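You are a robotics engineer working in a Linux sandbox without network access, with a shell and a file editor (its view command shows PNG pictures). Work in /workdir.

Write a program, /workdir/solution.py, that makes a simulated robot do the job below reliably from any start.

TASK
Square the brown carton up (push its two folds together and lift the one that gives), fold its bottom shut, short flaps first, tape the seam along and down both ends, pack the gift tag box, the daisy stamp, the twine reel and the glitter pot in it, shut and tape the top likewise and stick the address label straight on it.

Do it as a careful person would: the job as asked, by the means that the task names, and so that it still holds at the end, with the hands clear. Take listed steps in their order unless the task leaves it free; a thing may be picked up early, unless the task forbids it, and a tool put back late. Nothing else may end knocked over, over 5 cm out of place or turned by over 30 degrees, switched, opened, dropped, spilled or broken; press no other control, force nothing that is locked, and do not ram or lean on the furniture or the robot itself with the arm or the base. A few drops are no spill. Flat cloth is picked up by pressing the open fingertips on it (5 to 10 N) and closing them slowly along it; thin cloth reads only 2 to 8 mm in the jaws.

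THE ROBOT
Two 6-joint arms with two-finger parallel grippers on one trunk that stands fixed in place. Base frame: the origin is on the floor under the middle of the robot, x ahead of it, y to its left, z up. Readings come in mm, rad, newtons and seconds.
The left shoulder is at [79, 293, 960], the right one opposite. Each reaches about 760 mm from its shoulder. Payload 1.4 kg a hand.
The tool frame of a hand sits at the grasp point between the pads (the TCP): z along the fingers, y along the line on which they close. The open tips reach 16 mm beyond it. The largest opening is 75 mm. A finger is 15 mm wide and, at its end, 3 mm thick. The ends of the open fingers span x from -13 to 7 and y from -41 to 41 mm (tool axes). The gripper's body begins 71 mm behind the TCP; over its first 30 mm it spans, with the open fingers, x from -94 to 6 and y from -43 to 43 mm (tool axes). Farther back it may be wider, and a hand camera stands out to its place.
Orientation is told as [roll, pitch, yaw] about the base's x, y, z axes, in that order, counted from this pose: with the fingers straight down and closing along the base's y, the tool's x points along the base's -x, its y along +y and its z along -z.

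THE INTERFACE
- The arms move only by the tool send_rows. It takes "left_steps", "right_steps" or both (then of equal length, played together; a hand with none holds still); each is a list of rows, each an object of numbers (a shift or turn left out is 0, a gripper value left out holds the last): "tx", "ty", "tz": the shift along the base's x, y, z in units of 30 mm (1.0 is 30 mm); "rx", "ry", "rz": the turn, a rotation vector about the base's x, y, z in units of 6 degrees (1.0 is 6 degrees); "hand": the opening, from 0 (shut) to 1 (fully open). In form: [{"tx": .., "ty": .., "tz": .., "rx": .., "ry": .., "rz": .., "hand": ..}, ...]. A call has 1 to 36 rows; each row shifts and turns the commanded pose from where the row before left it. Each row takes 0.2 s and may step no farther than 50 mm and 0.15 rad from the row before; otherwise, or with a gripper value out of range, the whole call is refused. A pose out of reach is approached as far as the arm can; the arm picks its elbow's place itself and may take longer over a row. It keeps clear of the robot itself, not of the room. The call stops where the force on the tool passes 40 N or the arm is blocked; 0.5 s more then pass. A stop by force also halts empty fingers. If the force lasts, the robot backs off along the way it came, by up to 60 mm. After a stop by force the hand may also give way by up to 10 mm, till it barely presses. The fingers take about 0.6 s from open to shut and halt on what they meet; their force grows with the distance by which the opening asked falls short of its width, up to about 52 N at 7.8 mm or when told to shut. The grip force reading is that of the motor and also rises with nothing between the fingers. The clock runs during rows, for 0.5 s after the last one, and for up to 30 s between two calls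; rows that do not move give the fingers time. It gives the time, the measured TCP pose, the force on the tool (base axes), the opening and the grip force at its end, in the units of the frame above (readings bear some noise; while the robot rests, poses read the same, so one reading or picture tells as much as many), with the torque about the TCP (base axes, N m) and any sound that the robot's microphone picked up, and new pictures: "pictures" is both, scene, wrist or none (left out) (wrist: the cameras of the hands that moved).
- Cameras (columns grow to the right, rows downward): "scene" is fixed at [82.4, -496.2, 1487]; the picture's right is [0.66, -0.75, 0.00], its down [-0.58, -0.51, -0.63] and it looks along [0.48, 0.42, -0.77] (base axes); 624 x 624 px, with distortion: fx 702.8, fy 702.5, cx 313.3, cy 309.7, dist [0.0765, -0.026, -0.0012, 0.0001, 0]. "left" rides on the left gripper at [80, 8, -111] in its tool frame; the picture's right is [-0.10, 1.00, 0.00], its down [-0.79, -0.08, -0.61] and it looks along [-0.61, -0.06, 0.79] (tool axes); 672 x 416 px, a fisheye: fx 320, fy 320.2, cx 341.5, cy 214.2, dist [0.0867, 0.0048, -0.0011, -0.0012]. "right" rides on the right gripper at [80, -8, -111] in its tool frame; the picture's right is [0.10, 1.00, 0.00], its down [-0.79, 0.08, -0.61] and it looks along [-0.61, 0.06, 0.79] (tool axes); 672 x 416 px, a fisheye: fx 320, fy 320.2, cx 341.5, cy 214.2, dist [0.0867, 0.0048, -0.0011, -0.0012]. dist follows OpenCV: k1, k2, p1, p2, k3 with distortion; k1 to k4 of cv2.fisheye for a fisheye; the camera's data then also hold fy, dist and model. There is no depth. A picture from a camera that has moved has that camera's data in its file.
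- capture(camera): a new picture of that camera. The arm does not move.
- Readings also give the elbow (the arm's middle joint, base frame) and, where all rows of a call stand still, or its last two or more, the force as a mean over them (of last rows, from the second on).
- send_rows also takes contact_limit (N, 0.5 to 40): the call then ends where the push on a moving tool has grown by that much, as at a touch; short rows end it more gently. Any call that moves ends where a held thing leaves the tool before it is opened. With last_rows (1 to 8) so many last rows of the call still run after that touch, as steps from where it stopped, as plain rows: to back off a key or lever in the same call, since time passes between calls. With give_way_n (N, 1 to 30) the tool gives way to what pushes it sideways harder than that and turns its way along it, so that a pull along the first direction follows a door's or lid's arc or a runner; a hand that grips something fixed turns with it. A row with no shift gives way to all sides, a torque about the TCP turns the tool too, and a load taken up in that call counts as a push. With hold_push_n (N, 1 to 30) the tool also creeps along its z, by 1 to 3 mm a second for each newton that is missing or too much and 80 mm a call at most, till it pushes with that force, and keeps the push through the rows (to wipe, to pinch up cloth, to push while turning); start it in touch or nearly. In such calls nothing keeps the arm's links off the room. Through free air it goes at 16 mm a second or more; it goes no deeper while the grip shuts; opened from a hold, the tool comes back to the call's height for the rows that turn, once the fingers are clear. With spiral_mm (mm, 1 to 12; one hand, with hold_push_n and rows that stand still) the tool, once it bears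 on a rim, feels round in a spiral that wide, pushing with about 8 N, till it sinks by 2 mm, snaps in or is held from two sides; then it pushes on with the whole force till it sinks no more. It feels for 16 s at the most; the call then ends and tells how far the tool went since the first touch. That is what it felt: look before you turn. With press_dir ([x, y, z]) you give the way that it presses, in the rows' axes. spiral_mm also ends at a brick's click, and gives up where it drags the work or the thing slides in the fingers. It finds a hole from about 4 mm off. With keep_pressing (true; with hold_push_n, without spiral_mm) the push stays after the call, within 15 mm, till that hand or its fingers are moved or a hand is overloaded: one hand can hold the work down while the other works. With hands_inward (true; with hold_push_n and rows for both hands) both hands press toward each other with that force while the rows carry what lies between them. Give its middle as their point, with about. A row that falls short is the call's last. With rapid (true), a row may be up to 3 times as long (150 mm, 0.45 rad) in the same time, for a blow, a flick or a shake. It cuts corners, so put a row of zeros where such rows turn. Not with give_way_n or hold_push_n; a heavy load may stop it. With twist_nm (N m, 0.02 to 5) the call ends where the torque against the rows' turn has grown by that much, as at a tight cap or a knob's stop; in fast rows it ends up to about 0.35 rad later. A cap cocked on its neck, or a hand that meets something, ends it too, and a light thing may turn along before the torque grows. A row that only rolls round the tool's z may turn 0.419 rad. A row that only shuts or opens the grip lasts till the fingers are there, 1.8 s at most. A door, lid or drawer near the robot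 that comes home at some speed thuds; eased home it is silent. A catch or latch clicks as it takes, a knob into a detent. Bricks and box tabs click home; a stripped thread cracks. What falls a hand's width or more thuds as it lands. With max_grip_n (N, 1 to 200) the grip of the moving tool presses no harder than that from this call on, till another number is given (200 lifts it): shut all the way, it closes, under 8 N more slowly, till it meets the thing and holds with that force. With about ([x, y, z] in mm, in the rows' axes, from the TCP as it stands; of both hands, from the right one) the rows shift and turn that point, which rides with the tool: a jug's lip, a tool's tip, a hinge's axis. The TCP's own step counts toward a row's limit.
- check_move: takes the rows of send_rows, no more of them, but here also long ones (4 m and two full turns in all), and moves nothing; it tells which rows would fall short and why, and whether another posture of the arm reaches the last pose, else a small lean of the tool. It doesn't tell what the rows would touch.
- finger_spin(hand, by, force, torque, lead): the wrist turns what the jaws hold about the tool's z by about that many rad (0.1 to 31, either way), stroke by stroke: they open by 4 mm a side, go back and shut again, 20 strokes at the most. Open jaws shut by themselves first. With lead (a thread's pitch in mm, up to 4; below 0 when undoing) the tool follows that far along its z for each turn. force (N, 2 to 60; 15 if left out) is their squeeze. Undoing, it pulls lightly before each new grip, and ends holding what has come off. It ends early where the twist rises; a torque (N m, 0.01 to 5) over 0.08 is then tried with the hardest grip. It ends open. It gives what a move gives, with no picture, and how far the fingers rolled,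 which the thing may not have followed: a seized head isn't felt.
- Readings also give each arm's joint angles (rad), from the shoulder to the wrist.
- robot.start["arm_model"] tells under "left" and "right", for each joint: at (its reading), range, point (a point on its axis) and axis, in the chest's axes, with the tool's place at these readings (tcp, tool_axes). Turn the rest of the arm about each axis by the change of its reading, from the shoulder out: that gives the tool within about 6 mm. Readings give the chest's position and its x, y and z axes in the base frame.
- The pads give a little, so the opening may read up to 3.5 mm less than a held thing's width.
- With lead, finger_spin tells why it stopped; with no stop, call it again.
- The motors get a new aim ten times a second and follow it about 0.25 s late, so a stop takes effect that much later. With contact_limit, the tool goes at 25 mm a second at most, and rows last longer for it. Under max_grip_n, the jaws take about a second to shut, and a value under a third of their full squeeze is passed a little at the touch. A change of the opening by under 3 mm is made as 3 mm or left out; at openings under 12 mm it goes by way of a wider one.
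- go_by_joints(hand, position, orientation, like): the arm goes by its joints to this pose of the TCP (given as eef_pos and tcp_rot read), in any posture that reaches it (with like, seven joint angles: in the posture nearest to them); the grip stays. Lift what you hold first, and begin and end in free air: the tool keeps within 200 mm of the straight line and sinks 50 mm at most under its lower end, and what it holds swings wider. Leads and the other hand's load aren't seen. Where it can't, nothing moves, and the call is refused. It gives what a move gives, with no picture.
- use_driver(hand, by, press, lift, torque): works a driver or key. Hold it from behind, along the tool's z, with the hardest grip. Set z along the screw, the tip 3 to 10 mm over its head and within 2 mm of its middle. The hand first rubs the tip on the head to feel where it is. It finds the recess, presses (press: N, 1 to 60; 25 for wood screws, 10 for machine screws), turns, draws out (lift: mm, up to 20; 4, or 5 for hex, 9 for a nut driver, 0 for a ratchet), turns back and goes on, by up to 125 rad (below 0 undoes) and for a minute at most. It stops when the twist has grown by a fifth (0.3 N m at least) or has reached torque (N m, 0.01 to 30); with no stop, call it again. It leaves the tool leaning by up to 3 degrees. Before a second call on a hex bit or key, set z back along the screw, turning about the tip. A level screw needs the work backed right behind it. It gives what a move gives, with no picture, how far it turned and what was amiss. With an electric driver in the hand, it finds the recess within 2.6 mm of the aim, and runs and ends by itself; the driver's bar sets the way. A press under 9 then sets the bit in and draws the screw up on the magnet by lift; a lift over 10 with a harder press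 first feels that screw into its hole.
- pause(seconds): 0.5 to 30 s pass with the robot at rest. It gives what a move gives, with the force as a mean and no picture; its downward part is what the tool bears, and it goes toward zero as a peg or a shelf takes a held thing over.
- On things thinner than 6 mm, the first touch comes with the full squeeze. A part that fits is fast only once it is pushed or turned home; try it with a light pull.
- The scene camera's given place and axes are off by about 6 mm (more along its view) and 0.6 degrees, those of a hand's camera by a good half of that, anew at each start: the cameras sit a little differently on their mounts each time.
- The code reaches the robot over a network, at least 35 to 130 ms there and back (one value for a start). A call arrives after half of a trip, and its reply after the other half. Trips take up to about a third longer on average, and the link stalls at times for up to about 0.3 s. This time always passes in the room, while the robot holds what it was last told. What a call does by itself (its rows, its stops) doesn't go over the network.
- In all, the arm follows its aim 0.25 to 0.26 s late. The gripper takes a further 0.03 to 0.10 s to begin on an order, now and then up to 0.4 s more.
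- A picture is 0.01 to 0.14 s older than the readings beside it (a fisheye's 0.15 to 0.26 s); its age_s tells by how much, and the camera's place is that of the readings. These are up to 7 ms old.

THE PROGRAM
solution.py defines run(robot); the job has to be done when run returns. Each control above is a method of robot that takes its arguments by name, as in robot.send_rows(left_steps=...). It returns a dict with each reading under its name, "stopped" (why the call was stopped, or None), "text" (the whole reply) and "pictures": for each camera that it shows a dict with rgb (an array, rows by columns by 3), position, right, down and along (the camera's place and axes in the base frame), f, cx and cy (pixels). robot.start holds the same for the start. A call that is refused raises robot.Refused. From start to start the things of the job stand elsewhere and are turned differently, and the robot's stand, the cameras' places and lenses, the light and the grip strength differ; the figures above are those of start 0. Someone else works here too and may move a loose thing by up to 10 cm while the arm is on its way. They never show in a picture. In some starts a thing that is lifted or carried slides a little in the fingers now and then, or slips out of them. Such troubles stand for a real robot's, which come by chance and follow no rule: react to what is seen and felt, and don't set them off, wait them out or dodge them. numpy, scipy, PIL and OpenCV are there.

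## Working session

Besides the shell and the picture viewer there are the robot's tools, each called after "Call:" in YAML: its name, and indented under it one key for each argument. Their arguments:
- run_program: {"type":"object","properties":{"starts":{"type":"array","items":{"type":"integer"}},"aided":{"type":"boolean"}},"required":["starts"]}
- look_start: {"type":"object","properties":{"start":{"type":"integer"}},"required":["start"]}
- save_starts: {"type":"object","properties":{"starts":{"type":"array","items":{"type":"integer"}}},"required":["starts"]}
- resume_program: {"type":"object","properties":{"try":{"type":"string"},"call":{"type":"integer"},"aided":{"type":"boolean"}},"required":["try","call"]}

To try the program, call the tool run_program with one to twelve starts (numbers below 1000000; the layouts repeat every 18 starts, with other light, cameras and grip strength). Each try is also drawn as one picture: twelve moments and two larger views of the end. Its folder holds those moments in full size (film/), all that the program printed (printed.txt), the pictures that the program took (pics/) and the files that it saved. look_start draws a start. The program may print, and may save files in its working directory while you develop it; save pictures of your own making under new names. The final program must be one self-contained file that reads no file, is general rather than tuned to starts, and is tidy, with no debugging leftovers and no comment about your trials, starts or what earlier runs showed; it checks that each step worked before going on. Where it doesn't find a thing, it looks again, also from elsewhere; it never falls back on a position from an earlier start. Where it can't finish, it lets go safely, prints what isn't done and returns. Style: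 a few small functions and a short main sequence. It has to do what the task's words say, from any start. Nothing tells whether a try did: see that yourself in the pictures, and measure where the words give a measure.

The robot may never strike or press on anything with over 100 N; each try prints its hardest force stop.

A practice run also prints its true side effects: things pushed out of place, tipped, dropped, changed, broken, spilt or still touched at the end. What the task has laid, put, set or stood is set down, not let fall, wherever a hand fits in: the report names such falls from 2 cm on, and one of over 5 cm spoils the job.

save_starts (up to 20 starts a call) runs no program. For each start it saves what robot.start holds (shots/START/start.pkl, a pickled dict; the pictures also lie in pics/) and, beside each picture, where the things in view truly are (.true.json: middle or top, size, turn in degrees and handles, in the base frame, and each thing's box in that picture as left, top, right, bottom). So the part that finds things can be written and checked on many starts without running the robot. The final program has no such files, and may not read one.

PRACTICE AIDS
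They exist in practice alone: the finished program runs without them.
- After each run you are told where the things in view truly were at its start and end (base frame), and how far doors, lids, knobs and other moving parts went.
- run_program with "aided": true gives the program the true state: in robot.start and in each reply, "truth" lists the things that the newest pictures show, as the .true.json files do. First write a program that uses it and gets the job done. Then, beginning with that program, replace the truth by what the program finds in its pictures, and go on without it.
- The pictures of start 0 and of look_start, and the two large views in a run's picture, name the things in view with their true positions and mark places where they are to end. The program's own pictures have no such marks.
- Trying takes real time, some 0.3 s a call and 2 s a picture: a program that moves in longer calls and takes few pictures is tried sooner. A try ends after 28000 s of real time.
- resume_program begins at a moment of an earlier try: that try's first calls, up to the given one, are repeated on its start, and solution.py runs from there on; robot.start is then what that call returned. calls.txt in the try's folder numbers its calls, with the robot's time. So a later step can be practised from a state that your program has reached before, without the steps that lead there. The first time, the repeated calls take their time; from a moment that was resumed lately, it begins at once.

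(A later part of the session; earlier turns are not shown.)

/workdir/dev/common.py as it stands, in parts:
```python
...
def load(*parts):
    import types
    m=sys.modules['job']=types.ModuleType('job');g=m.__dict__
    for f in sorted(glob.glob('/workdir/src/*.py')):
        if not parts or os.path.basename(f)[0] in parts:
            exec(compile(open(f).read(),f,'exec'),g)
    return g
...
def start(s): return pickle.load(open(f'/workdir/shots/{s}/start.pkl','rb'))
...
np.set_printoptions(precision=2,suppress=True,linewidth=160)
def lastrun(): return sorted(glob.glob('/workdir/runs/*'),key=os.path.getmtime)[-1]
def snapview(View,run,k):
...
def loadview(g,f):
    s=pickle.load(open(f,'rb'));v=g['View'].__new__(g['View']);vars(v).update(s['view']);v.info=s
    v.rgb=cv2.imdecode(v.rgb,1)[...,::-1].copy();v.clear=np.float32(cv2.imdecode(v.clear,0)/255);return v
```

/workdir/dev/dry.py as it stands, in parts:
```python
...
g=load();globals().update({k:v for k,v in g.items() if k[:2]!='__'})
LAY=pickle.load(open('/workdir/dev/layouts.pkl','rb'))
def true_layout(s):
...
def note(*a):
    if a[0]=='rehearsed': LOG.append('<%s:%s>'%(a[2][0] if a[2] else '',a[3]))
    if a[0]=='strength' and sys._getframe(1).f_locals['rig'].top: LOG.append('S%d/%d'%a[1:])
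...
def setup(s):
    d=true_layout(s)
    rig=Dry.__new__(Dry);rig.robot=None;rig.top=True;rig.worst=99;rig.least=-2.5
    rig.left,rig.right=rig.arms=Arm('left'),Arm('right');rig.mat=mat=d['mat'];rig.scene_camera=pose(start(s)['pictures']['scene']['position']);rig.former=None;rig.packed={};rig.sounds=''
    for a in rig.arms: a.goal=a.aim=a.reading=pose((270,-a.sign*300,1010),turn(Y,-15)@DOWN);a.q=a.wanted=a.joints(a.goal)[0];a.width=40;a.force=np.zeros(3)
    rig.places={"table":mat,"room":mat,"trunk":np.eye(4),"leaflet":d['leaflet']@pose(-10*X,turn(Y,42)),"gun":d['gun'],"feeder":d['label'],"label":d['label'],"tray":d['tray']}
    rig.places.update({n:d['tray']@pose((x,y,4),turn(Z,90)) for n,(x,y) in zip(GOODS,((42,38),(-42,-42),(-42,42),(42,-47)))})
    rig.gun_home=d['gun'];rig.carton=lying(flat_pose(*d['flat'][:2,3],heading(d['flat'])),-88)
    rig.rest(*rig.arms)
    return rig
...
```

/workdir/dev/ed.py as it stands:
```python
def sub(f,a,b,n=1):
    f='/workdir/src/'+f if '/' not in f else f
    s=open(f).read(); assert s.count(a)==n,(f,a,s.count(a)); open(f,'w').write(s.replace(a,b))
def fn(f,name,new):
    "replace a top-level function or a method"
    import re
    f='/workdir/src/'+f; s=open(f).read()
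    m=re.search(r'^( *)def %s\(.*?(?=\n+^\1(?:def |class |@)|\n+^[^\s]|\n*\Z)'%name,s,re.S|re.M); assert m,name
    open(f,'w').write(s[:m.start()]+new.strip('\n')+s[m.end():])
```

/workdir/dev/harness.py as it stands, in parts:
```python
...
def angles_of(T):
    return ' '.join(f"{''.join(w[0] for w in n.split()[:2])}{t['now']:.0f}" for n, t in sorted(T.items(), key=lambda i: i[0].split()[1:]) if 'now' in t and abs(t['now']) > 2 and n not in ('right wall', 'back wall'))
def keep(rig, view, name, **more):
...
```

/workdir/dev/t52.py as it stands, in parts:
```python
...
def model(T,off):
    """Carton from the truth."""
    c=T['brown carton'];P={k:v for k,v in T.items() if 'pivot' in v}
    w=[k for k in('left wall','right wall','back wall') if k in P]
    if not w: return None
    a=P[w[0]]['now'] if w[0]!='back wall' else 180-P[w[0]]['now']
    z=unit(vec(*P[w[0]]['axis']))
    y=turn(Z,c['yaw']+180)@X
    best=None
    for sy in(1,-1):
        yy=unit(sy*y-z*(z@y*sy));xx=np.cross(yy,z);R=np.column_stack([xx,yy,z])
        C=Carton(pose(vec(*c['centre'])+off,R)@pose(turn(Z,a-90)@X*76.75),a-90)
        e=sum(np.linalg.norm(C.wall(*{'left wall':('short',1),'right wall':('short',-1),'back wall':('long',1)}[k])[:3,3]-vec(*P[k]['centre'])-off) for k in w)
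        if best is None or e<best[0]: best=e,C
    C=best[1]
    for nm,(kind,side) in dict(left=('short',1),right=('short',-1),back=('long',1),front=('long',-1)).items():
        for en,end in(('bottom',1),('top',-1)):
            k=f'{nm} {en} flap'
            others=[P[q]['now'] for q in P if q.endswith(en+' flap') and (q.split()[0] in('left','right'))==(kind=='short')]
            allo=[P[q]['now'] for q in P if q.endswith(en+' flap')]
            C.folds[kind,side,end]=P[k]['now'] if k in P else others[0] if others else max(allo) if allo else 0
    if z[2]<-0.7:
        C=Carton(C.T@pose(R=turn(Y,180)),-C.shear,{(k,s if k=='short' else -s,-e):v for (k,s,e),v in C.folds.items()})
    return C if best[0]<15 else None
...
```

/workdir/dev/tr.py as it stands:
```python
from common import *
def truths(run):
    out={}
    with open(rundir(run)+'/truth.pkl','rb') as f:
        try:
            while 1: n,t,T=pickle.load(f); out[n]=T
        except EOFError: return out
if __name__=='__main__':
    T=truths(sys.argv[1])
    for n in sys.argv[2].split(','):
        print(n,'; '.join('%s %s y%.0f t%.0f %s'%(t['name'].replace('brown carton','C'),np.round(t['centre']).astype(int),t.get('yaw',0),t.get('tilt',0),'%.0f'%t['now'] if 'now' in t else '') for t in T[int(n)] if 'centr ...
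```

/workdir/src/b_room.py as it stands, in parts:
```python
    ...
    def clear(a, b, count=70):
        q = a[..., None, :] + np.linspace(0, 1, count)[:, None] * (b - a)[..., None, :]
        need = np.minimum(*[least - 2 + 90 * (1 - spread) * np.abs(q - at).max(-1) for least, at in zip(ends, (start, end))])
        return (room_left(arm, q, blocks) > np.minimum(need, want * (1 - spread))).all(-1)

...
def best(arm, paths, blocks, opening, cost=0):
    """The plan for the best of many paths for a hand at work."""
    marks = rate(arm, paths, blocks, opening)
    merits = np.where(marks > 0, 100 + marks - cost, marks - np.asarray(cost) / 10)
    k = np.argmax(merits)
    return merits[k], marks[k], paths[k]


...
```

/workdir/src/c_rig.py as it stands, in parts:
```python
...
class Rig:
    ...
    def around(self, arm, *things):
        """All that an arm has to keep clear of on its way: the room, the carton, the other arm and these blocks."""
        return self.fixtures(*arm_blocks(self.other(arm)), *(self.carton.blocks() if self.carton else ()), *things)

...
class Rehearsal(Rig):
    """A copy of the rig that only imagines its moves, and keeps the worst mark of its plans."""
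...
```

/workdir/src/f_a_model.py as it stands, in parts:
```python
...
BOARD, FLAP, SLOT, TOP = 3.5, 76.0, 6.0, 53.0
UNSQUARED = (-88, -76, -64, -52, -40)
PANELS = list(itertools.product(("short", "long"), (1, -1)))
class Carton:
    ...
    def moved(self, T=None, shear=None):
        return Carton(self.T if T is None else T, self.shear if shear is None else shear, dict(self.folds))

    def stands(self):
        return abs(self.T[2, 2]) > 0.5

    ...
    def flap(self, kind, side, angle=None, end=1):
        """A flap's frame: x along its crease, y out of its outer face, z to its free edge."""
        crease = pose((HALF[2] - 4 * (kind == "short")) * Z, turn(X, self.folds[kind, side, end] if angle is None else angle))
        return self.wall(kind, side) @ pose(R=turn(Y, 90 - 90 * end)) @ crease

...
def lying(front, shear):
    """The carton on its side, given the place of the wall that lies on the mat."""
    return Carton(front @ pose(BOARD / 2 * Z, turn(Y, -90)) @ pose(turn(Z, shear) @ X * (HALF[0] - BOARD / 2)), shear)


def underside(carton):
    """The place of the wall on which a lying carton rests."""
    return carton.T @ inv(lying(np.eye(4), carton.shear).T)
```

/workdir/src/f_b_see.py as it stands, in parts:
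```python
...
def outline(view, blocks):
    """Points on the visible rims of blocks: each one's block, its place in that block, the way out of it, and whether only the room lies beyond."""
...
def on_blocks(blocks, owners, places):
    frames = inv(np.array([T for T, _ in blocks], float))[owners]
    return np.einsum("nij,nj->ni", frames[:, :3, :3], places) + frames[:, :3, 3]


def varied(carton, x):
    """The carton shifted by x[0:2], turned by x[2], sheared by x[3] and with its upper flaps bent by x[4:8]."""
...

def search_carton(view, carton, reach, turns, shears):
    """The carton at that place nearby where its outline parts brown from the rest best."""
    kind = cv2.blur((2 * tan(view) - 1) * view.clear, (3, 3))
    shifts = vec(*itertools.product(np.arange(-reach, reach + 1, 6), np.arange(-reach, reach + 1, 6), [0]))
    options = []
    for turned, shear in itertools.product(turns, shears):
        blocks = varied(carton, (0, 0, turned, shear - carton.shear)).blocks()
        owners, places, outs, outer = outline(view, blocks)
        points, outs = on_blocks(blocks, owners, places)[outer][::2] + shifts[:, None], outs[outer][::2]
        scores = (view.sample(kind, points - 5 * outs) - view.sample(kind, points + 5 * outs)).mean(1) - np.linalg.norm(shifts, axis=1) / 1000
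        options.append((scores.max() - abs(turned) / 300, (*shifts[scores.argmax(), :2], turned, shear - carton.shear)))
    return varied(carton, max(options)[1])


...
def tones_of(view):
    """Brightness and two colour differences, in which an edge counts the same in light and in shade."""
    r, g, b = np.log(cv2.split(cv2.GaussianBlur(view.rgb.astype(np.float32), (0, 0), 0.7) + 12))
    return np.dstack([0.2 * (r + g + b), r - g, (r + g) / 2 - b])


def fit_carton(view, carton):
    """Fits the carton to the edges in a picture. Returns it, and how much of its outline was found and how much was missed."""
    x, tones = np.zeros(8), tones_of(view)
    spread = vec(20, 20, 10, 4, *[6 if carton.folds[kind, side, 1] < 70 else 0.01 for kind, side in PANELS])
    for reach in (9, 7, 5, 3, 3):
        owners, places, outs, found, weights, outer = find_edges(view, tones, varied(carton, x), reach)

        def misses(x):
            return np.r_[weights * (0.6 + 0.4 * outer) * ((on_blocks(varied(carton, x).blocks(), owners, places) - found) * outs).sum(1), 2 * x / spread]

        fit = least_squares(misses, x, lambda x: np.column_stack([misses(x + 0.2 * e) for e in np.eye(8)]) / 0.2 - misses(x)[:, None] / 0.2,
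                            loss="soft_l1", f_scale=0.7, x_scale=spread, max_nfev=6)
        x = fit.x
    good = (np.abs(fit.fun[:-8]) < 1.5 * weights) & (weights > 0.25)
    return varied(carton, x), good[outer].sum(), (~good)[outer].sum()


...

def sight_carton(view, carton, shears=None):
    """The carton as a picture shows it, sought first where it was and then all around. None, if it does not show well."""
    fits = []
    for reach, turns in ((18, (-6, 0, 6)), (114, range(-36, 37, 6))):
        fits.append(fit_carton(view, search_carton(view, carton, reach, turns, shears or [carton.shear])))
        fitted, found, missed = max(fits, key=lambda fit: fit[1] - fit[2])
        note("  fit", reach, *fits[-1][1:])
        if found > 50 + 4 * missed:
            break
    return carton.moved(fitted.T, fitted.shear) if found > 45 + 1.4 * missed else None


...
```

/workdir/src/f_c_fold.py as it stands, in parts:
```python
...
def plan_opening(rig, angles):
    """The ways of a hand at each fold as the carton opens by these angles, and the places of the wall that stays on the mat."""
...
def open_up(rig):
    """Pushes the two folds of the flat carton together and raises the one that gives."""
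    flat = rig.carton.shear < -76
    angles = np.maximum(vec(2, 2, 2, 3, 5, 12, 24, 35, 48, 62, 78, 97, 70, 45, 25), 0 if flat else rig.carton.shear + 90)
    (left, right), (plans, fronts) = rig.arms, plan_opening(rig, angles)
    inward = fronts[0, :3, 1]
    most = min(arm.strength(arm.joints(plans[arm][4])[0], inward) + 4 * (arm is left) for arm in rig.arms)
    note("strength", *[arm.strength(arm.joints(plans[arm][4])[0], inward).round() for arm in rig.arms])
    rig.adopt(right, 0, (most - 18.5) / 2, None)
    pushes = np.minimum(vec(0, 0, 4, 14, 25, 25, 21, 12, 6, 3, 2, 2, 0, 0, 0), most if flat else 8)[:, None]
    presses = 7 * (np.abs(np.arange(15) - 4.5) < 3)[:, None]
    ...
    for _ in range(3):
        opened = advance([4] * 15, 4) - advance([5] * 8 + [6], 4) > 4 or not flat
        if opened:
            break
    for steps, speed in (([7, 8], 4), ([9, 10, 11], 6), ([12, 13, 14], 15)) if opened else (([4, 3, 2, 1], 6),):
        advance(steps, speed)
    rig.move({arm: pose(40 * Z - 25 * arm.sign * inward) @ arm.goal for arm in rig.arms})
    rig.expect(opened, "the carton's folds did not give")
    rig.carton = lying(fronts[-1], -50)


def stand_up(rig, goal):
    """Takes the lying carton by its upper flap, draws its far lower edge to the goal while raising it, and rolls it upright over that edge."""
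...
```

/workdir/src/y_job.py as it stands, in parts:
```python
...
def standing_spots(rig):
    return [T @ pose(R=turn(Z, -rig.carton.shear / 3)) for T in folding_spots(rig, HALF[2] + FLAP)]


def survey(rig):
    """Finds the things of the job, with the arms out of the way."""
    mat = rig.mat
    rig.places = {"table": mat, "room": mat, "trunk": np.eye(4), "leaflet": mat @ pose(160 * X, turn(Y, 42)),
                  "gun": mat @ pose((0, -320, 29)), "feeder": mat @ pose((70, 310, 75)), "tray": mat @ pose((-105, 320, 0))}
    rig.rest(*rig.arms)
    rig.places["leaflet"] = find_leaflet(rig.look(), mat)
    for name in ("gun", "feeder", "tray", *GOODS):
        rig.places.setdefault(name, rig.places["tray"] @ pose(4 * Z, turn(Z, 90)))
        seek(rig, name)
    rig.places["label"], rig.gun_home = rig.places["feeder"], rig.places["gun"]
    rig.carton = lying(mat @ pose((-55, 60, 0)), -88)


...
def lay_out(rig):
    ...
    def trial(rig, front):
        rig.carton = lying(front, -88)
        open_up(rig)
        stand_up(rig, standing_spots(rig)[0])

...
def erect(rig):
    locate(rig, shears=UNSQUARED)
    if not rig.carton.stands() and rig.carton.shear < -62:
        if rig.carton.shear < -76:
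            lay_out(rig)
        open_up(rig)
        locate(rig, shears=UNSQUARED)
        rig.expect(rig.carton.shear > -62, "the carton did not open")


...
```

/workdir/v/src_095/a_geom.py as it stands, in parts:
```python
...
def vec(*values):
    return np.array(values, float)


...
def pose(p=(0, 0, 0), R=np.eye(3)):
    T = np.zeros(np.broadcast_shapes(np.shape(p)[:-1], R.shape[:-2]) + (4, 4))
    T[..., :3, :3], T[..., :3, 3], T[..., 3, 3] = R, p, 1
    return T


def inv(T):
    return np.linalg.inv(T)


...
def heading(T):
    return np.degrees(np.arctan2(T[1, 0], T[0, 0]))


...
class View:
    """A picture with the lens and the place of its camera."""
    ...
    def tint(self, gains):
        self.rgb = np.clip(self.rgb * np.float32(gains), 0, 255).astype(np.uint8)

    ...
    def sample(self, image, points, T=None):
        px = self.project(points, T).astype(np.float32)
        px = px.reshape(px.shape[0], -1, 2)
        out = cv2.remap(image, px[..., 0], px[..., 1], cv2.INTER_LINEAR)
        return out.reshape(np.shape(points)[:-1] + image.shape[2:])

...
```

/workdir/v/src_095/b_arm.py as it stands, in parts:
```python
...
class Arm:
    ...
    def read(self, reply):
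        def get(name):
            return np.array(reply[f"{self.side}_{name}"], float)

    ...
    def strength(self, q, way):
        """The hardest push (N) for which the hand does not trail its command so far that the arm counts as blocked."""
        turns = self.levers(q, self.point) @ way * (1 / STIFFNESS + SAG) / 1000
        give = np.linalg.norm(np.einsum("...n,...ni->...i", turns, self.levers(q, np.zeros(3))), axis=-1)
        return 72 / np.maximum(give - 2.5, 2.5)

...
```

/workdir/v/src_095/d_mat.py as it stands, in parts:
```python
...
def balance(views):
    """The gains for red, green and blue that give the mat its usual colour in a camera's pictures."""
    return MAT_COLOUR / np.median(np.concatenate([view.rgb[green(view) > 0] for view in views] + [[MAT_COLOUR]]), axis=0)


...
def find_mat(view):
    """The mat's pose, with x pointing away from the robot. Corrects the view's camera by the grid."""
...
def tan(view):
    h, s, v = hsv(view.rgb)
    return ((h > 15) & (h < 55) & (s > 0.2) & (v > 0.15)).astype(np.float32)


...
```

View /workdir/v/a.png

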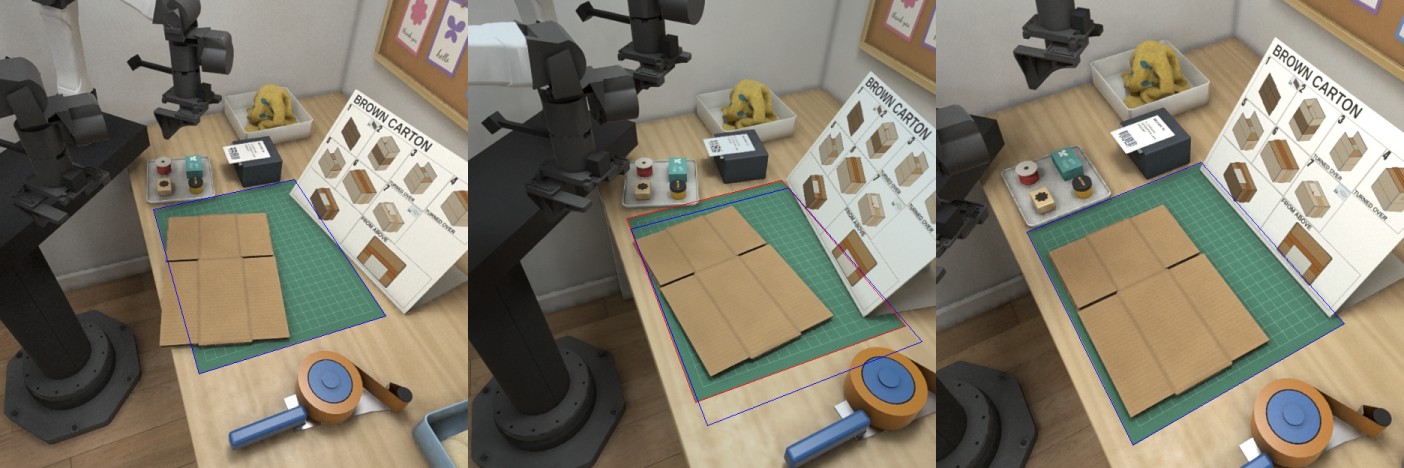

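```bash
cd /workdir; cat > /tmp/e8.py <<'EOF'
import sys; sys.path.insert(0,'/workdir/dev')
from ed import *
S='f_b_see.py'
fn(S,'search_carton','''def search_carton(view, carton, reach, turns, shear):
    """The carton with this shear, at that place nearby where its outline lies on edges and parts brown from the rest best."""
    kind = cv2.blur((2 * tan(view) - 1) * view.clear, (3, 3))
    tones = tones_of(view)
    edges = cv2.blur(np.minimum(np.linalg.norm(cv2.morphologyEx(tones, cv2.MORPH_GRADIENT, np.ones((3, 3))), axis=2) / 0.3, 1), (5, 5)) * view.clear
    shifts = vec(*itertools.product(np.arange(-reach, reach + 1, 6), np.arange(-reach, reach + 1, 6), [0]))
    options = []
    for turned in turns:
        blocks = varied(carton, (0, 0, turned, shear - carton.shear)).blocks()
        owners, places, outs, outer = outline(view, blocks)
        points, outs = on_blocks(blocks, owners, places)[outer][::2] + shifts[:, None], outs[outer][::2]
        scores = (view.sample(kind, points - 5 * outs) - view.sample(kind, points + 5 * outs) + EDGE_W * view.sample(edges, points)).mean(1)
        scores -= np.linalg.norm(shifts, axis=1) / 1000 + abs(turned) / 300
        options.append((scores.max(), (*shifts[scores.argmax(), :2], turned, shear - carton.shear)))
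    return varied(carton, max(options)[1])
EDGE_W = 1''')
sub(S,"spread = vec(20, 20, 10, 4, *","spread = vec(20, 20, 10, 4 if carton.stands() else 0.3, *")
fn(S,'sight_carton','''def sight_carton(view, carton, shears=None):
    """The carton as a picture shows it, sought first where it was and then all around. None, if it does not show well."""
    fits = []
    for reach, turns in ((18, (-6, 0, 6)), (114, range(-36, 37, 6))):
        fits += [fit_carton(view, search_carton(view, carton, reach, turns, shear)) for shear in shears or [carton.shear]]
        fitted, found, missed = max(fits, key=lambda fit: fit[1] - fit[2] - abs(fit[0].shear - carton.shear))
        note("  fit", reach, [(round(f[0].shear), *f[1:]) for f in fits])
        if found > 50 + 4 * missed:
            break
    return carton.moved(fitted.T, fitted.shear) if found > 45 + 1.4 * missed else None''')
sub('f_a_model.py','UNSQUARED = (-88, -76, -64, -52, -40)','FLAT, OPENED = -86.5, -48.5\nUNSQUARED = (FLAT, -77, -67, -57.5, OPENED, -40)')
sub('f_c_fold.py','lying(fronts[-1], -50)','lying(fronts[-1], OPENED)')
sub('f_c_fold.py','flat = rig.carton.shear < -76','flat = rig.carton.shear < -80')
sub('y_job.py','lying(front, -88)','lying(front, FLAT)')
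sub('y_job.py','pose((-55, 60, 0)), -88)','pose((-55, 60, 0)), FLAT)')
sub('y_job.py','rig.carton.shear < -76','rig.carton.shear < -80')
sub('/workdir/dev/dry.py',"heading(d['flat'])),-88)","heading(d['flat'])),FLAT)")
EOF
python3 /tmp/e8.py; cd dev; python3 - <<'EOF'
from dry import *
d=start(13)['pictures']['scene'];v=View(d);v.tint(balance([v]));LAY[13]['mat']=find_mat(v);pickle.dump(LAY,open('layouts.pkl','wb'))
EOF
cat > ec.py <<'EOF'
"""ec.py RUNGLOB: evaluate the lying carton's fit"""
from common import *
import time
g=load();globals().update({k:v for k,v in g.items() if k[:2]!='__'});L=[]
g['note']=lambda *a:L.append(a[2]);g['EDGE_W']=float(os.environ.get('EW',1))
for d in sorted(glob.glob('/workdir/runs/'+sys.argv[1])):
    last=None
    for f in sorted(glob.glob(d+'/v_*_carton.pkl')+glob.glob(d+'/v_*_trouble.pkl')):
        v=loadview(g,f);c=v.info['carton']
        if c is None or c.stands() or c.shear>-20: continue
        n=int(os.path.basename(f)[2:6])
        if last and n-last<3: continue
        last=n
        if c.shear<-70: c=lying(underside(c),FLAT)
        t=time.time();L.clear();s=sight_carton(v,c,UNSQUARED);T=v.info['truth']
        print(os.path.basename(d)[1:].replace('_start',':'),n,'exp %.0f'%c.shear,'true',T.get('left wall',T.get('right wall',{})).get('now'),'->',s and '%.0f'%(s.shear+88.5),(underside(s)[:2,3]-T['brown carton']['centre'][:2]).round() if s and 'brown carton' in T else '',' '.join('%d/%d'%x[1:] for x in L[-1]),'%.1fs'%(time.time()-t))
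EOF
python3 ec.py '096*' | cut -c1-170
```

```text
96:0 67 exp -86 true None -> 4  175/66 116/127 53/165 55/179 46/149 114/123 214/31 225/14 133/114 91/134 87/120 98/120 13.4s
96:0 87 exp -50 true None -> 39 [ -4. -12.] 88/165 99/149 98/119 155/68 193/9 123/97 4.2s
96:1 67 exp -86 true None -> 2 [-4. -1.] 251/1 132/111 113/122 88/126 117/114 76/142 4.2s
96:1 86 exp -86 true 2.0 -> 2 [-5. -2.] 197/1 170/38 85/98 75/103 121/88 82/98 4.3s
96:1 103 exp -50 true 40.6 -> 40 [-3. -2.] 105/81 110/63 99/51 108/55 153/20 119/45 4.2s
96:10 64 exp -86 true None -> 2 [-4. -7.] 218/40 223/44 81/137 89/129 106/112 78/129 4.3s
96:10 86 exp -86 true 2.0 -> 3 [-7. -8.] 199/1 204/1 99/81 101/86 99/91 94/91 4.7s
96:10 100 exp -50 true 37.9 -> 36 [-4. -7.] 113/94 106/71 127/31 158/1 155/17 96/73 4.5s
96:11 67 exp -86 true None -> 2 [-5. -5.] 252/3 243/3 94/119 96/108 106/86 124/89 4.4s
96:11 91 exp -86 true 2.0 -> 14 [-14. -22.] 139/35 152/36 117/86 34/128 15/134 15/101 139/35 152/36 131/69 86/81 40/103 83/86 12.9s
96:11 112 exp -50 true None -> 3 [-6. -5.] 117/121 116/106 120/98 88/137 37/157 44/154 215/35 161/85 91/105 79/126 114/112 75/113 13.0s
96:11 120 exp -86 true None -> 5 [-7. -7.] 234/16 238/9 81/138 78/131 69/115 67/92 4.2s
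96:11 143 exp -86 true 2.0 -> 8 [ -8. -16.] 143/40 139/46 98/81 40/111 42/119 7/109 90/91 101/77 125/72 79/89 81/77 75/95 12.8s
96:11 149 exp -86 true 2.0 -> 11 [-11. -98.] 91/31 53/33 78/25 68/30 29/43 25/37 101/34 121/30 46/69 45/69 13/68 47/64 13.1s
96:11 156 exp -86 true None -> 3 [-6. -5.] 240/12 211/31 156/98 74/132 75/118 75/79 4.3s
96:11 161 exp -86 true 2.0 -> 2 [-12.  -6.] 86/14 89/11 70/27 0/76 29/11 25/21 54/69 76/51 117/35 43/87 73/37 42/102 13.5s
96:12 93 exp -86 true None -> None  45/192 33/208 21/198 56/153 46/161 63/147 62/150 53/147 47/108 47/178 66/203 53/186 14.2s
96:12 102 exp -86 true None -> None  26/192 47/196 40/189 60/153 56/145 63/150 83/133 65/137 54/111 53/88 50/161 45/180 13.0s
96:12 111 exp -86 true None -> None  42/181 29/187 28/194 37/169 51/153 75/145 93/125 91/117 61/105 60/172 58/147 65/167 14.4s
96:15 66 exp -86 true None -> 2 [-4.  5.] 223/21 211/31 78/154 89/138 73/158 76/137 5.3s
96:15 88 exp -86 true 2.0 -> 2 [-3.  5.] 150/25 139/35 132/45 46/139 54/112 45/123 150/25 139/35 112/56 63/118 64/94 60/105 16.2s
96:15 108 exp -50 true None -> 39 [-5.  3.] 91/159 87/148 103/125 213/18 212/9 120/86 4.8s
96:17 67 exp -86 true None -> 3 [ 3. 13.] 226/28 234/10 121/122 122/117 88/111 94/105 5.0s
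96:17 87 exp -50 true None -> 41 [ 4. 12.] 91/163 138/101 120/99 107/111 199/3 140/67 5.1s
96:3 67 exp -86 true None -> 2 [9. 4.] 240/1 174/61 124/99 111/94 79/79 64/153 5.9s
96:3 86 exp -86 true 2.0 -> 2 [7. 5.] 105/0 95/9 74/25 60/12 29/15 36/46 5.0s
96:3 93 exp -86 true None -> 2 [9. 4.] 238/3 239/11 121/99 113/93 79/80 51/164 5.3s
96:3 116 exp -86 true None -> 2 [10.  4.] 216/25 150/96 137/97 134/97 65/89 82/175 4.9s
96:3 133 exp -50 true None -> 43 [  4. -10.] 126/102 114/119 98/122 90/103 146/17 135/27 4.6s
96:7 66 exp -86 true None -> 2  247/2 194/58 121/108 114/103 96/94 107/94 4.8s
96:7 88 exp -86 true 2.0 -> 2  179/18 105/90 90/91 101/106 131/101 99/81 4.3s
96:7 107 exp -86 true 2.0 -> 2  97/5 81/9 45/55 15/52 32/45 37/54 4.7s
96:7 114 exp -86 true None -> 2  249/5 242/4 97/110 90/125 121/90 125/80 4.6s
96:7 125 exp -86 true 2.0 -> 2  110/5 53/60 51/48 81/38 38/40 56/35 4.5s
96:7 132 exp -86 true None -> 2  249/5 240/5 97/118 94/121 121/100 125/89 4.6s
96:7 155 exp -50 true None -> 40  132/94 127/107 90/130 119/88 221/17 135/50 4.5s
96:8 66 exp -86 true None -> 2 [-3.  4.] 236/1 243/0 85/127 88/127 96/118 116/120 4.4s
96:8 83 exp -50 true 40.2 -> 39 [-3.  3.] 103/101 111/59 89/52 114/41 173/4 136/56 4.5s
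96:9 67 exp -86 true None -> 6  161/75 69/188 52/197 31/192 44/185 27/157 238/2 246/5 132/101 107/101 98/100 124/101 14.6s
96:9 91 exp -86 true None -> 3  228/13 224/18 155/84 88/135 87/118 137/98 4.8s
96:9 108 exp -50 true 39.6 -> 39  89/66 86/66 91/65 96/42 114/14 104/20 4.6s
96:9 121 exp -49 true 24.3 -> 25  103/113 116/91 184/7 175/7 78/78 84/69 4.6s
96:9 130 exp -49 true None -> 25  104/146 138/98 217/12 217/11 82/111 119/94 4.5s
96:9 139 exp -49 true None -> 25  93/145 139/96 215/15 219/10 82/111 119/97 4.4s
```

```bash
cd /workdir; for d in runs/09[56]_start*; do python3 - $d <<'EOF'
import re,sys
d=sys.argv[1];out=[]
for l in open(d+'/log.txt'):
    if 'strength' in l: out.append('\n   S'+'/'.join(x[:-2] for x in l.split()[-2:]))
    m=re.search(r'(lw\d+)?\s*open \[(.*?)\] \[(.*?)\] ([\d.]+)',l)
    if m:
        a=[float(x) for x in m[2].split()];b=[float(x) for x in m[3].split()]
        if a[1]>14: out.append('%.0f/%.0f:%s'%(a[1],-b[1],m[4][1:-2])+('('+m[1][2:]+')' if m[1] else ''))
    if 'STOPPED' in l and 'open_up' in l: out.append('STOP')
if out: print(d[6:],' '.join(out).replace('\n','',1))
EOF
done; sed -n '99,104p' runs/096_start7/trace.txt | sed 's/.*stopped=None//'; sed -n '143,146p' runs/096_start7/trace.txt | sed 's/.*stopped=None//'
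```

```text
95_start0    S19/26 15/11:69 23/20:70(4) 18/18:62(24)
95_start1    S22/27 17/15:70 27/27:71 23/22:70 26/23:72(2) 22/22:70(2) 23/21:72(4) 19/16:63(23)
95_start10    S22/26 16/14:69 30/25:72 24/23:69 27/22:72 24/22:69 28/22:72 22/21:69 
   S22/26 18/14:69 28/25:70(5) 23/21:61(25)
95_start11    S22/22 20/16:71(2) 23/23:72(4) 23/20:63(25)
95_start15    S23/22 18/14:71 24/22:73(2) 23/23:65(22) STOP
95_start16    S22/23 16/15:73 25/24:76(4) 24/22:67(24)
95_start2    S25/29 22/13:71 30/26:71(4) 24/22:63(25)
95_start3    S25/25 19/15:69 28/25:71(5) 24/21:61(26)
95_start6    S22/22 18/15:76 26/23:75(4) 24/21:65(26)
95_start7    S22/27 21/12:72 27/24:74(4) 24/20:65(25)
95_start8    S19/23 19/15:71 26/24:73(4) 22/21:65(25) STOP
95_start9    S23/29 19/15:73 30/26:73(4) 23/21:63(24) STOP
96_start0    S19/26 18/11:68 24/22:70(4) 22/19:62(25)
96_start1    S19/29 22/13:69 29/24:72(5) 24/21:63(26)
96_start10    S22/25 19/15:70 26/24:72(5) 22/20:62(26)
96_start11    S22/20 
   S22/19 
   S23/19
96_start15    S22/19 22/20:72 21/21:65(20)
96_start17    S22/23 18/16:74 26/24:76(2) 21/19:68(23)
96_start3    S18/22 16/14:69 23/21:69 22/23:68 23/19:69 24/23:68 24/20:69 23/20:68 
   S23/25 17/14:71 26/25:71(4) 22/21:62(26)
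96_start7    S18/25 18/13:74 26/24:75 23/23:74 24/20:77 24/23:74(2) 22/21:76(2) 23/24:75(2) 
   S18/24 STOP 
   S18/24 16/14:75 24/23:76 24/25:75(2) 25/21:76 24/22:70(21)
96_start8    S19/23 19/15:71 28/24:73(4) 25/22:65(25)
96_start9    S24/28 17/14:71 28/25:71(4) 23/20:63(25)
 L [456.0, -20.0, 757.9] F[-1.0, 25.9, 11.7] w0.0 R [417.5, -377.1, 756.0] F[-2.1, -24.4, -0.8] w0.0 
 L [457.9, -19.4, 757.8] F[0.1, 22.7, 13.1] w0.0 R [425.3, -373.1, 804.4] F[-1.3, -23.3, 0.7] w0.0 
 L [457.6, -19.9, 758.2] F[1.2, 24.5, 11.7] w0.0 R [425.8, -377.7, 757.3] F[-1.6, -20.0, 2.1] w0.0 
 L [458.3, -19.5, 757.7] F[0.5, 24.1, 12.3] w0.0 R [426.1, -373.4, 803.2] F[-1.8, -23.4, 0.8] w0.0 
 L [458.3, -19.8, 758.1] F[3.3, 22.3, 10.2] w0.0 R [424.8, -377.5, 756.8] F[-1.0, -21.3, 1.3] w0.0 
 L [458.8, -19.2, 757.7] F[-1.4, 22.9, 11.7] w0.0 R [424.7, -372.7, 803.2] F[-3.6, -23.9, 1.2] w0.0 
 L [456.3, -10.8, 758.0] F[0.4, 24.4, 10.9] w0.0 R [428.0, -368.6, 756.4] F[-1.2, -23.4, -1.1] w0.0 stops so far: 1, the hardest at 40 N
 L [457.0, -9.9, 757.8] F[1.8, 23.7, 11.9] w0.0 R [430.6, -364.4, 801.6] F[-3.2, -24.8, 2.3] w0.0 stops so far: 1, the hardest at 40 N
 L [456.8, -10.2, 758.0] F[0.0, 24.9, 11.6] w0.0 R [427.0, -367.8, 755.4] F[-2.9, -21.2, 1.7] w0.0 stops so far: 1, the hardest at 40 N
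 L [457.1, -9.7, 757.7] F[-1.8, 24.1, 10.3] w0.0 R [426.1, -358.8, 803.4] F[-2.6, -22.2, 2.8] w0.0 stops so far: 1, the hardest at 40 N
```

```bash
cd /workdir/dev; cat > t74.py <<'EOF'
from common import *
import re,types
g=load();globals().update({k:v for k,v in g.items() if k[:2]!='__'})
g['note']=lambda *a:None
M=sys.modules.setdefault('job',types.ModuleType('job'));[setattr(M,k,v) for k,v in g.items() if isinstance(v,type)]
for d in sorted(glob.glob('/workdir/runs/09[56]_start*')):
    if not os.path.exists(d+'/ck_2.pkl'): continue
    n,rig=pickle.load(open(d+'/ck_2.pkl','rb'));log=open(d+'/log.txt').read()
    for m in re.finditer(r'\[(\d+)\] strength(.*?)(?=strength|=====|\Z)',log,re.S):
        k=int(m[1]);fs=[f for f in sorted(glob.glob(d+'/v_*_carton.pkl')) if int(os.path.basename(f)[2:6])<=k]
        rig.carton=loadview(g,fs[-1]).info['seen']
        plans,fronts=plan_opening(rig,vec(2, 2, 2, 3, 5, 12, 24, 35, 48, 62, 78, 97, 70, 45, 25))
        cyc=len([1 for x in re.findall(r'open \[(.*?)\]',m[2]) if float(x.split()[1])>14])
        out=[]
        for a in rig.arms:
            R=fronts[0,:3,:3].T@plans[a][4][:3,:3]
            out.append('z(%.0f,%.0f) x(%.2f,%.2f)'%(np.degrees(np.arcsin(R[0,2])),np.degrees(np.arctan2(R[1,2],-R[2,2])),R[0,0],R[1,0]))
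        print(os.path.basename(d),k,'BAD' if cyc>3 else 'STOP' if cyc==0 else 'ok ',*out,fronts[0,:2,3].round(),round(heading(fronts[0])))
EOF
python3 t74.py
```

```text
095_start0 67 ok  z(11,-41) x(-0.97,-0.00) z(0,-10) x(-0.17,0.97) [ 491. -114.] -17
095_start1 90 BAD z(8,-35) x(-0.93,0.21) z(-0,-10) x(-0.00,0.98) [ 388. -116.] -5
095_start10 83 BAD z(8,-35) x(-0.98,0.00) z(-0,-18) x(-0.00,0.95) [ 385. -124.] -1
095_start11 96 ok  z(8,-40) x(-0.98,0.00) z(0,-18) x(0.00,0.95) [ 416. -182.] -5
095_start15 90 ok  z(11,-41) x(-0.97,0.00) z(0,-18) x(-0.00,0.95) [ 415. -139.] 2
095_start16 66 ok  z(4,-35) x(-1.00,0.00) z(0,-18) x(-0.00,0.95) [ 414. -137.] 0
095_start2 71 ok  z(17,-32) x(-0.94,-0.00) z(10,-10) x(0.03,0.98) [388. -22.] 2
095_start3 87 ok  z(8,-35) x(-0.98,-0.00) z(0,-10) x(-0.00,0.98) [ 382. -116.] -1
095_start6 67 ok  z(8,-35) x(-0.98,-0.00) z(-0,-18) x(0.00,0.95) [403. -70.] 9
095_start7 88 ok  z(12,-36) x(-0.97,-0.00) z(0,-10) x(-0.00,0.98) [ 396. -153.] -11
095_start8 66 ok  z(12,-36) x(-0.97,0.00) z(0,-18) x(0.00,0.95) [ 408. -131.] 1
095_start9 93 ok  z(12,-36) x(-0.97,-0.00) z(-0,-18) x(0.00,0.95) [ 396. -126.] -8
096_start0 67 ok  z(11,-41) x(-0.97,-0.00) z(-0,-10) x(-0.17,0.97) [ 492. -114.] -17
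096_start1 86 ok  z(26,-34) x(-0.87,0.00) z(-0,-10) x(0.00,0.98) [ 401. -108.] -7
096_start10 86 ok  z(4,-35) x(-1.00,0.00) z(5,-18) x(0.03,0.95) [ 387. -123.] 1
096_start11 91 STOP z(8,-40) x(-0.98,0.00) z(0,-18) x(-0.00,0.95) [ 465. -152.] 1
096_start11 156 STOP z(4,-40) x(-1.00,0.00) z(0,-18) x(0.00,0.95) [ 467. -148.] 2
096_start15 88 ok  z(8,-40) x(-0.98,-0.00) z(-0,-18) x(-0.00,0.95) [ 461. -142.] 3
096_start17 67 ok  z(4,-35) x(-1.00,0.00) z(0,-18) x(-0.00,0.95) [ 428. -127.] 1
096_start3 67 BAD z(17,-32) x(-0.86,0.22) z(-0,-10) x(0.00,0.98) [504. -71.] -8
096_start7 88 BAD z(17,-32) x(-0.94,-0.00) z(-0,-18) x(0.00,0.95) [ 462. -127.] -8
096_start7 132 BAD z(17,-32) x(-0.94,-0.00) z(-0,-18) x(0.00,0.95) [ 465. -120.] -7
096_start8 66 ok  z(12,-36) x(-0.97,0.00) z(0,-18) x(-0.00,0.95) [ 408. -131.] 1
096_start9 91 ok  z(12,-36) x(-0.97,0.00) z(0,-10) x(0.00,0.98) [402. -99.] -5
```

```bash
cd /workdir; sed -n '113,121p' runs/096_start9/trace.txt | cut -c1-200; grep "plan.*stand" runs/096_start9/log.txt | tail -2; cd dev; python3 tr.py 96:9 108,118,119,120 "brown carton" | cut -c1-330; cat > t75.py <<'EOF'
from common import *
import re,types
g=load();globals().update({k:v for k,v in g.items() if k[:2]!='__'})
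g['note']=lambda *a:None
M=sys.modules.setdefault('job',types.ModuleType('job'));[setattr(M,k,v) for k,v in g.items() if isinstance(v,type)]
for d in sorted(glob.glob('/workdir/runs/096_start*')):
    if not os.path.exists(d+'/ck_3.pkl'): continue
    n,rig=pickle.load(open(d+'/ck_3.pkl','rb'));rig.robot=None
    def pinch(r,plans,*a):
        for arm,plan in plans.items():
            F=inv(r.carton.flap('long',1,0))
            print(os.path.basename(d),arm.side,[(F@T)[:3,3].round() for T in plan[:3]],'z',(F@plan[2])[:3,2].round(2),'x',(F@plan[2])[:3,0].round(2))
        raise SystemExit
    g['pinch']=pinch
    try: stand_up(Rehearsal(rig,-9),standing_spots(rig)[0])
    except SystemExit: pass
EOF
python3 t75.py
```

```text
113 t=209.1 send_rows [('right_steps', 21)] stand/stand_up/pinch/approach/travel stopped=None R [244.9, -190.3, 914.0] F[1.2, -0.9, 2.2] w60.0 right hand out of reach, approached as far as the arm can
114 t=210.0 send_rows [('right_steps', 11)] stand/stand_up/pinch/approach/travel/move stopped=None R [244.9, -190.3, 913.9] F[0.1, -1.2, 1.9] w60.0 right hand out of reach, approached as far as the ar
115 t=210.9 send_rows [('right_steps', 11)] stand/stand_up/pinch/approach/travel/move stopped=None R [244.8, -190.3, 913.9] F[0.1, -1.3, 1.9] w60.0 right hand out of reach, approached as far as the ar
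116 t=211.8 send_rows [('right_steps', 11)] stand/stand_up/pinch/approach/travel/move stopped=None R [244.8, -190.3, 913.8] F[1.3, -1.3, 2.2] w60.0 right hand out of reach, approached as far as the ar
117 t=212.7 send_rows [('right_steps', 11)] stand/stand_up/pinch/approach/travel/move stopped=None R [244.7, -190.3, 913.8] F[1.7, -0.9, 2.0] w60.0 right hand out of reach, approached as far as the ar
118 t=212.7 capture [('camera', 'scene')] stand/stand_up/pinch/approach/look stopped=None  
119 t=219.1 send_rows [('right_steps', 24)] stand/stand_up/pinch stopped=None R [301.1, -261.5, 870.4] F[-0.9, 0.2, -3.5] w60.0 
120 t=221.3 send_rows [('right_steps', 5)] stand/stand_up/pinch/grip stopped=None R [302.0, -261.2, 871.4] F[0.0, 0.8, -1.0] w0.0 
121 t=221.3 capture [('camera', 'scene')] troubled/snap/look stopped=None  
[109] plan right 93.8 2.2 stand/stand_up
108 C left wall [ 399 -111  793] y0 t0 40; C left bottom flap [ 315 -104  793] y0 t0 0; C left top flap [ 484 -117  793] y0 t0 0; C right bottom flap [ 298 -316  790] y0 t0 0; C right top flap [ 467 -329  790] y0 t0 0; C back wall [ 386 -274  841] y0 t0 140; C front bottom flap [ 307 -152  742] y0 t0 0; C front top flap [ 484 -1
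118 C back bottom flap [ 298 -267  841] y0 t0 0; C left bottom flap [ 315 -104  793] y0 t0 0; C back wall [ 386 -274  841] y0 t0 140; C right bottom flap [ 298 -316  790] y0 t0 0; C front bottom flap [ 307 -152  742] y0 t0 0; C left wall [ 399 -111  793] y0 t0 40; C right wall [ 383 -322  790] y0 t0 40; C back top flap [ 475 -28
119 C back bottom flap [ 304 -291  807] y0 t0 0; C back wall [ 393 -296  807] y0 t0 156; C right bottom flap [ 306 -329  773] y0 t0 0; C right wall [ 391 -333  773] y0 t0 24; C front bottom flap [ 311 -155  742] y0 t0 0; C left bottom flap [ 316 -118  776] y0 t0 0; C back top flap [ 482 -300  807] y0 t0 0; C left wall [ 401 -122
120 C back bottom flap [ 304 -291  807] y0 t0 0; C back wall [ 393 -296  807] y0 t0 156; C right bottom flap [ 306 -329  773] y0 t0 0; C right wall [ 391 -333  773] y0 t0 24; C front bottom flap [ 311 -155  742] y0 t0 0; C left bottom flap [ 316 -118  776] y0 t0 0; C back top flap [ 482 -300  807] y0 t0 0; C left wall [ 401 -122
096_start0 left [array([-20.,  23.,  77.]), array([-20.,   2.,  42.]), array([-20.,  15.,  32.])] z [ 0.77 -0.27 -0.58] x [-0.64 -0.32 -0.69]
096_start1 right [array([ 0., 33., 70.]), array([ 0.,  2., 35.]), array([ 0., 25., 25.])] z [ 0.17 -0.7  -0.7 ] x [0.98 0.12 0.12]
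096_start10 right [array([-20.,  33.,  70.]), array([-20.,   2.,  35.]), array([-20.,  25.,  25.])] z [ 0.17 -0.7  -0.7 ] x [0.98 0.12 0.12]
096_start15 left [array([-20.,  23.,  77.]), array([-20.,   2.,  42.]), array([-20.,  15.,  32.])] z [ 0.77 -0.27 -0.58] x [-0.64 -0.32 -0.69]
096_start17 left [array([-20.,  28.,  74.]), array([-20.,   3.,  39.]), array([-20.,  20.,  29.])] z [ 0.77 -0.37 -0.53] x [-0.64 -0.44 -0.63]
096_start3 left [array([-20.,  28.,  74.]), array([-20.,   3.,  39.]), array([-20.,  20.,  29.])] z [ 0.77 -0.37 -0.53] x [-0.64 -0.44 -0.63]
096_start8 left [array([-40.,  33.,  70.]), array([-40.,   2.,  35.]), array([-40.,  25.,  25.])] z [ 0.77 -0.45 -0.45] x [-0.64 -0.54 -0.54]
096_start9 right [array([-0., 28., 74.]), array([-0.,  3., 39.]), array([-0., 20., 29.])] z [ 0.17 -0.56 -0.81] x [0.98 0.1  0.14]
```

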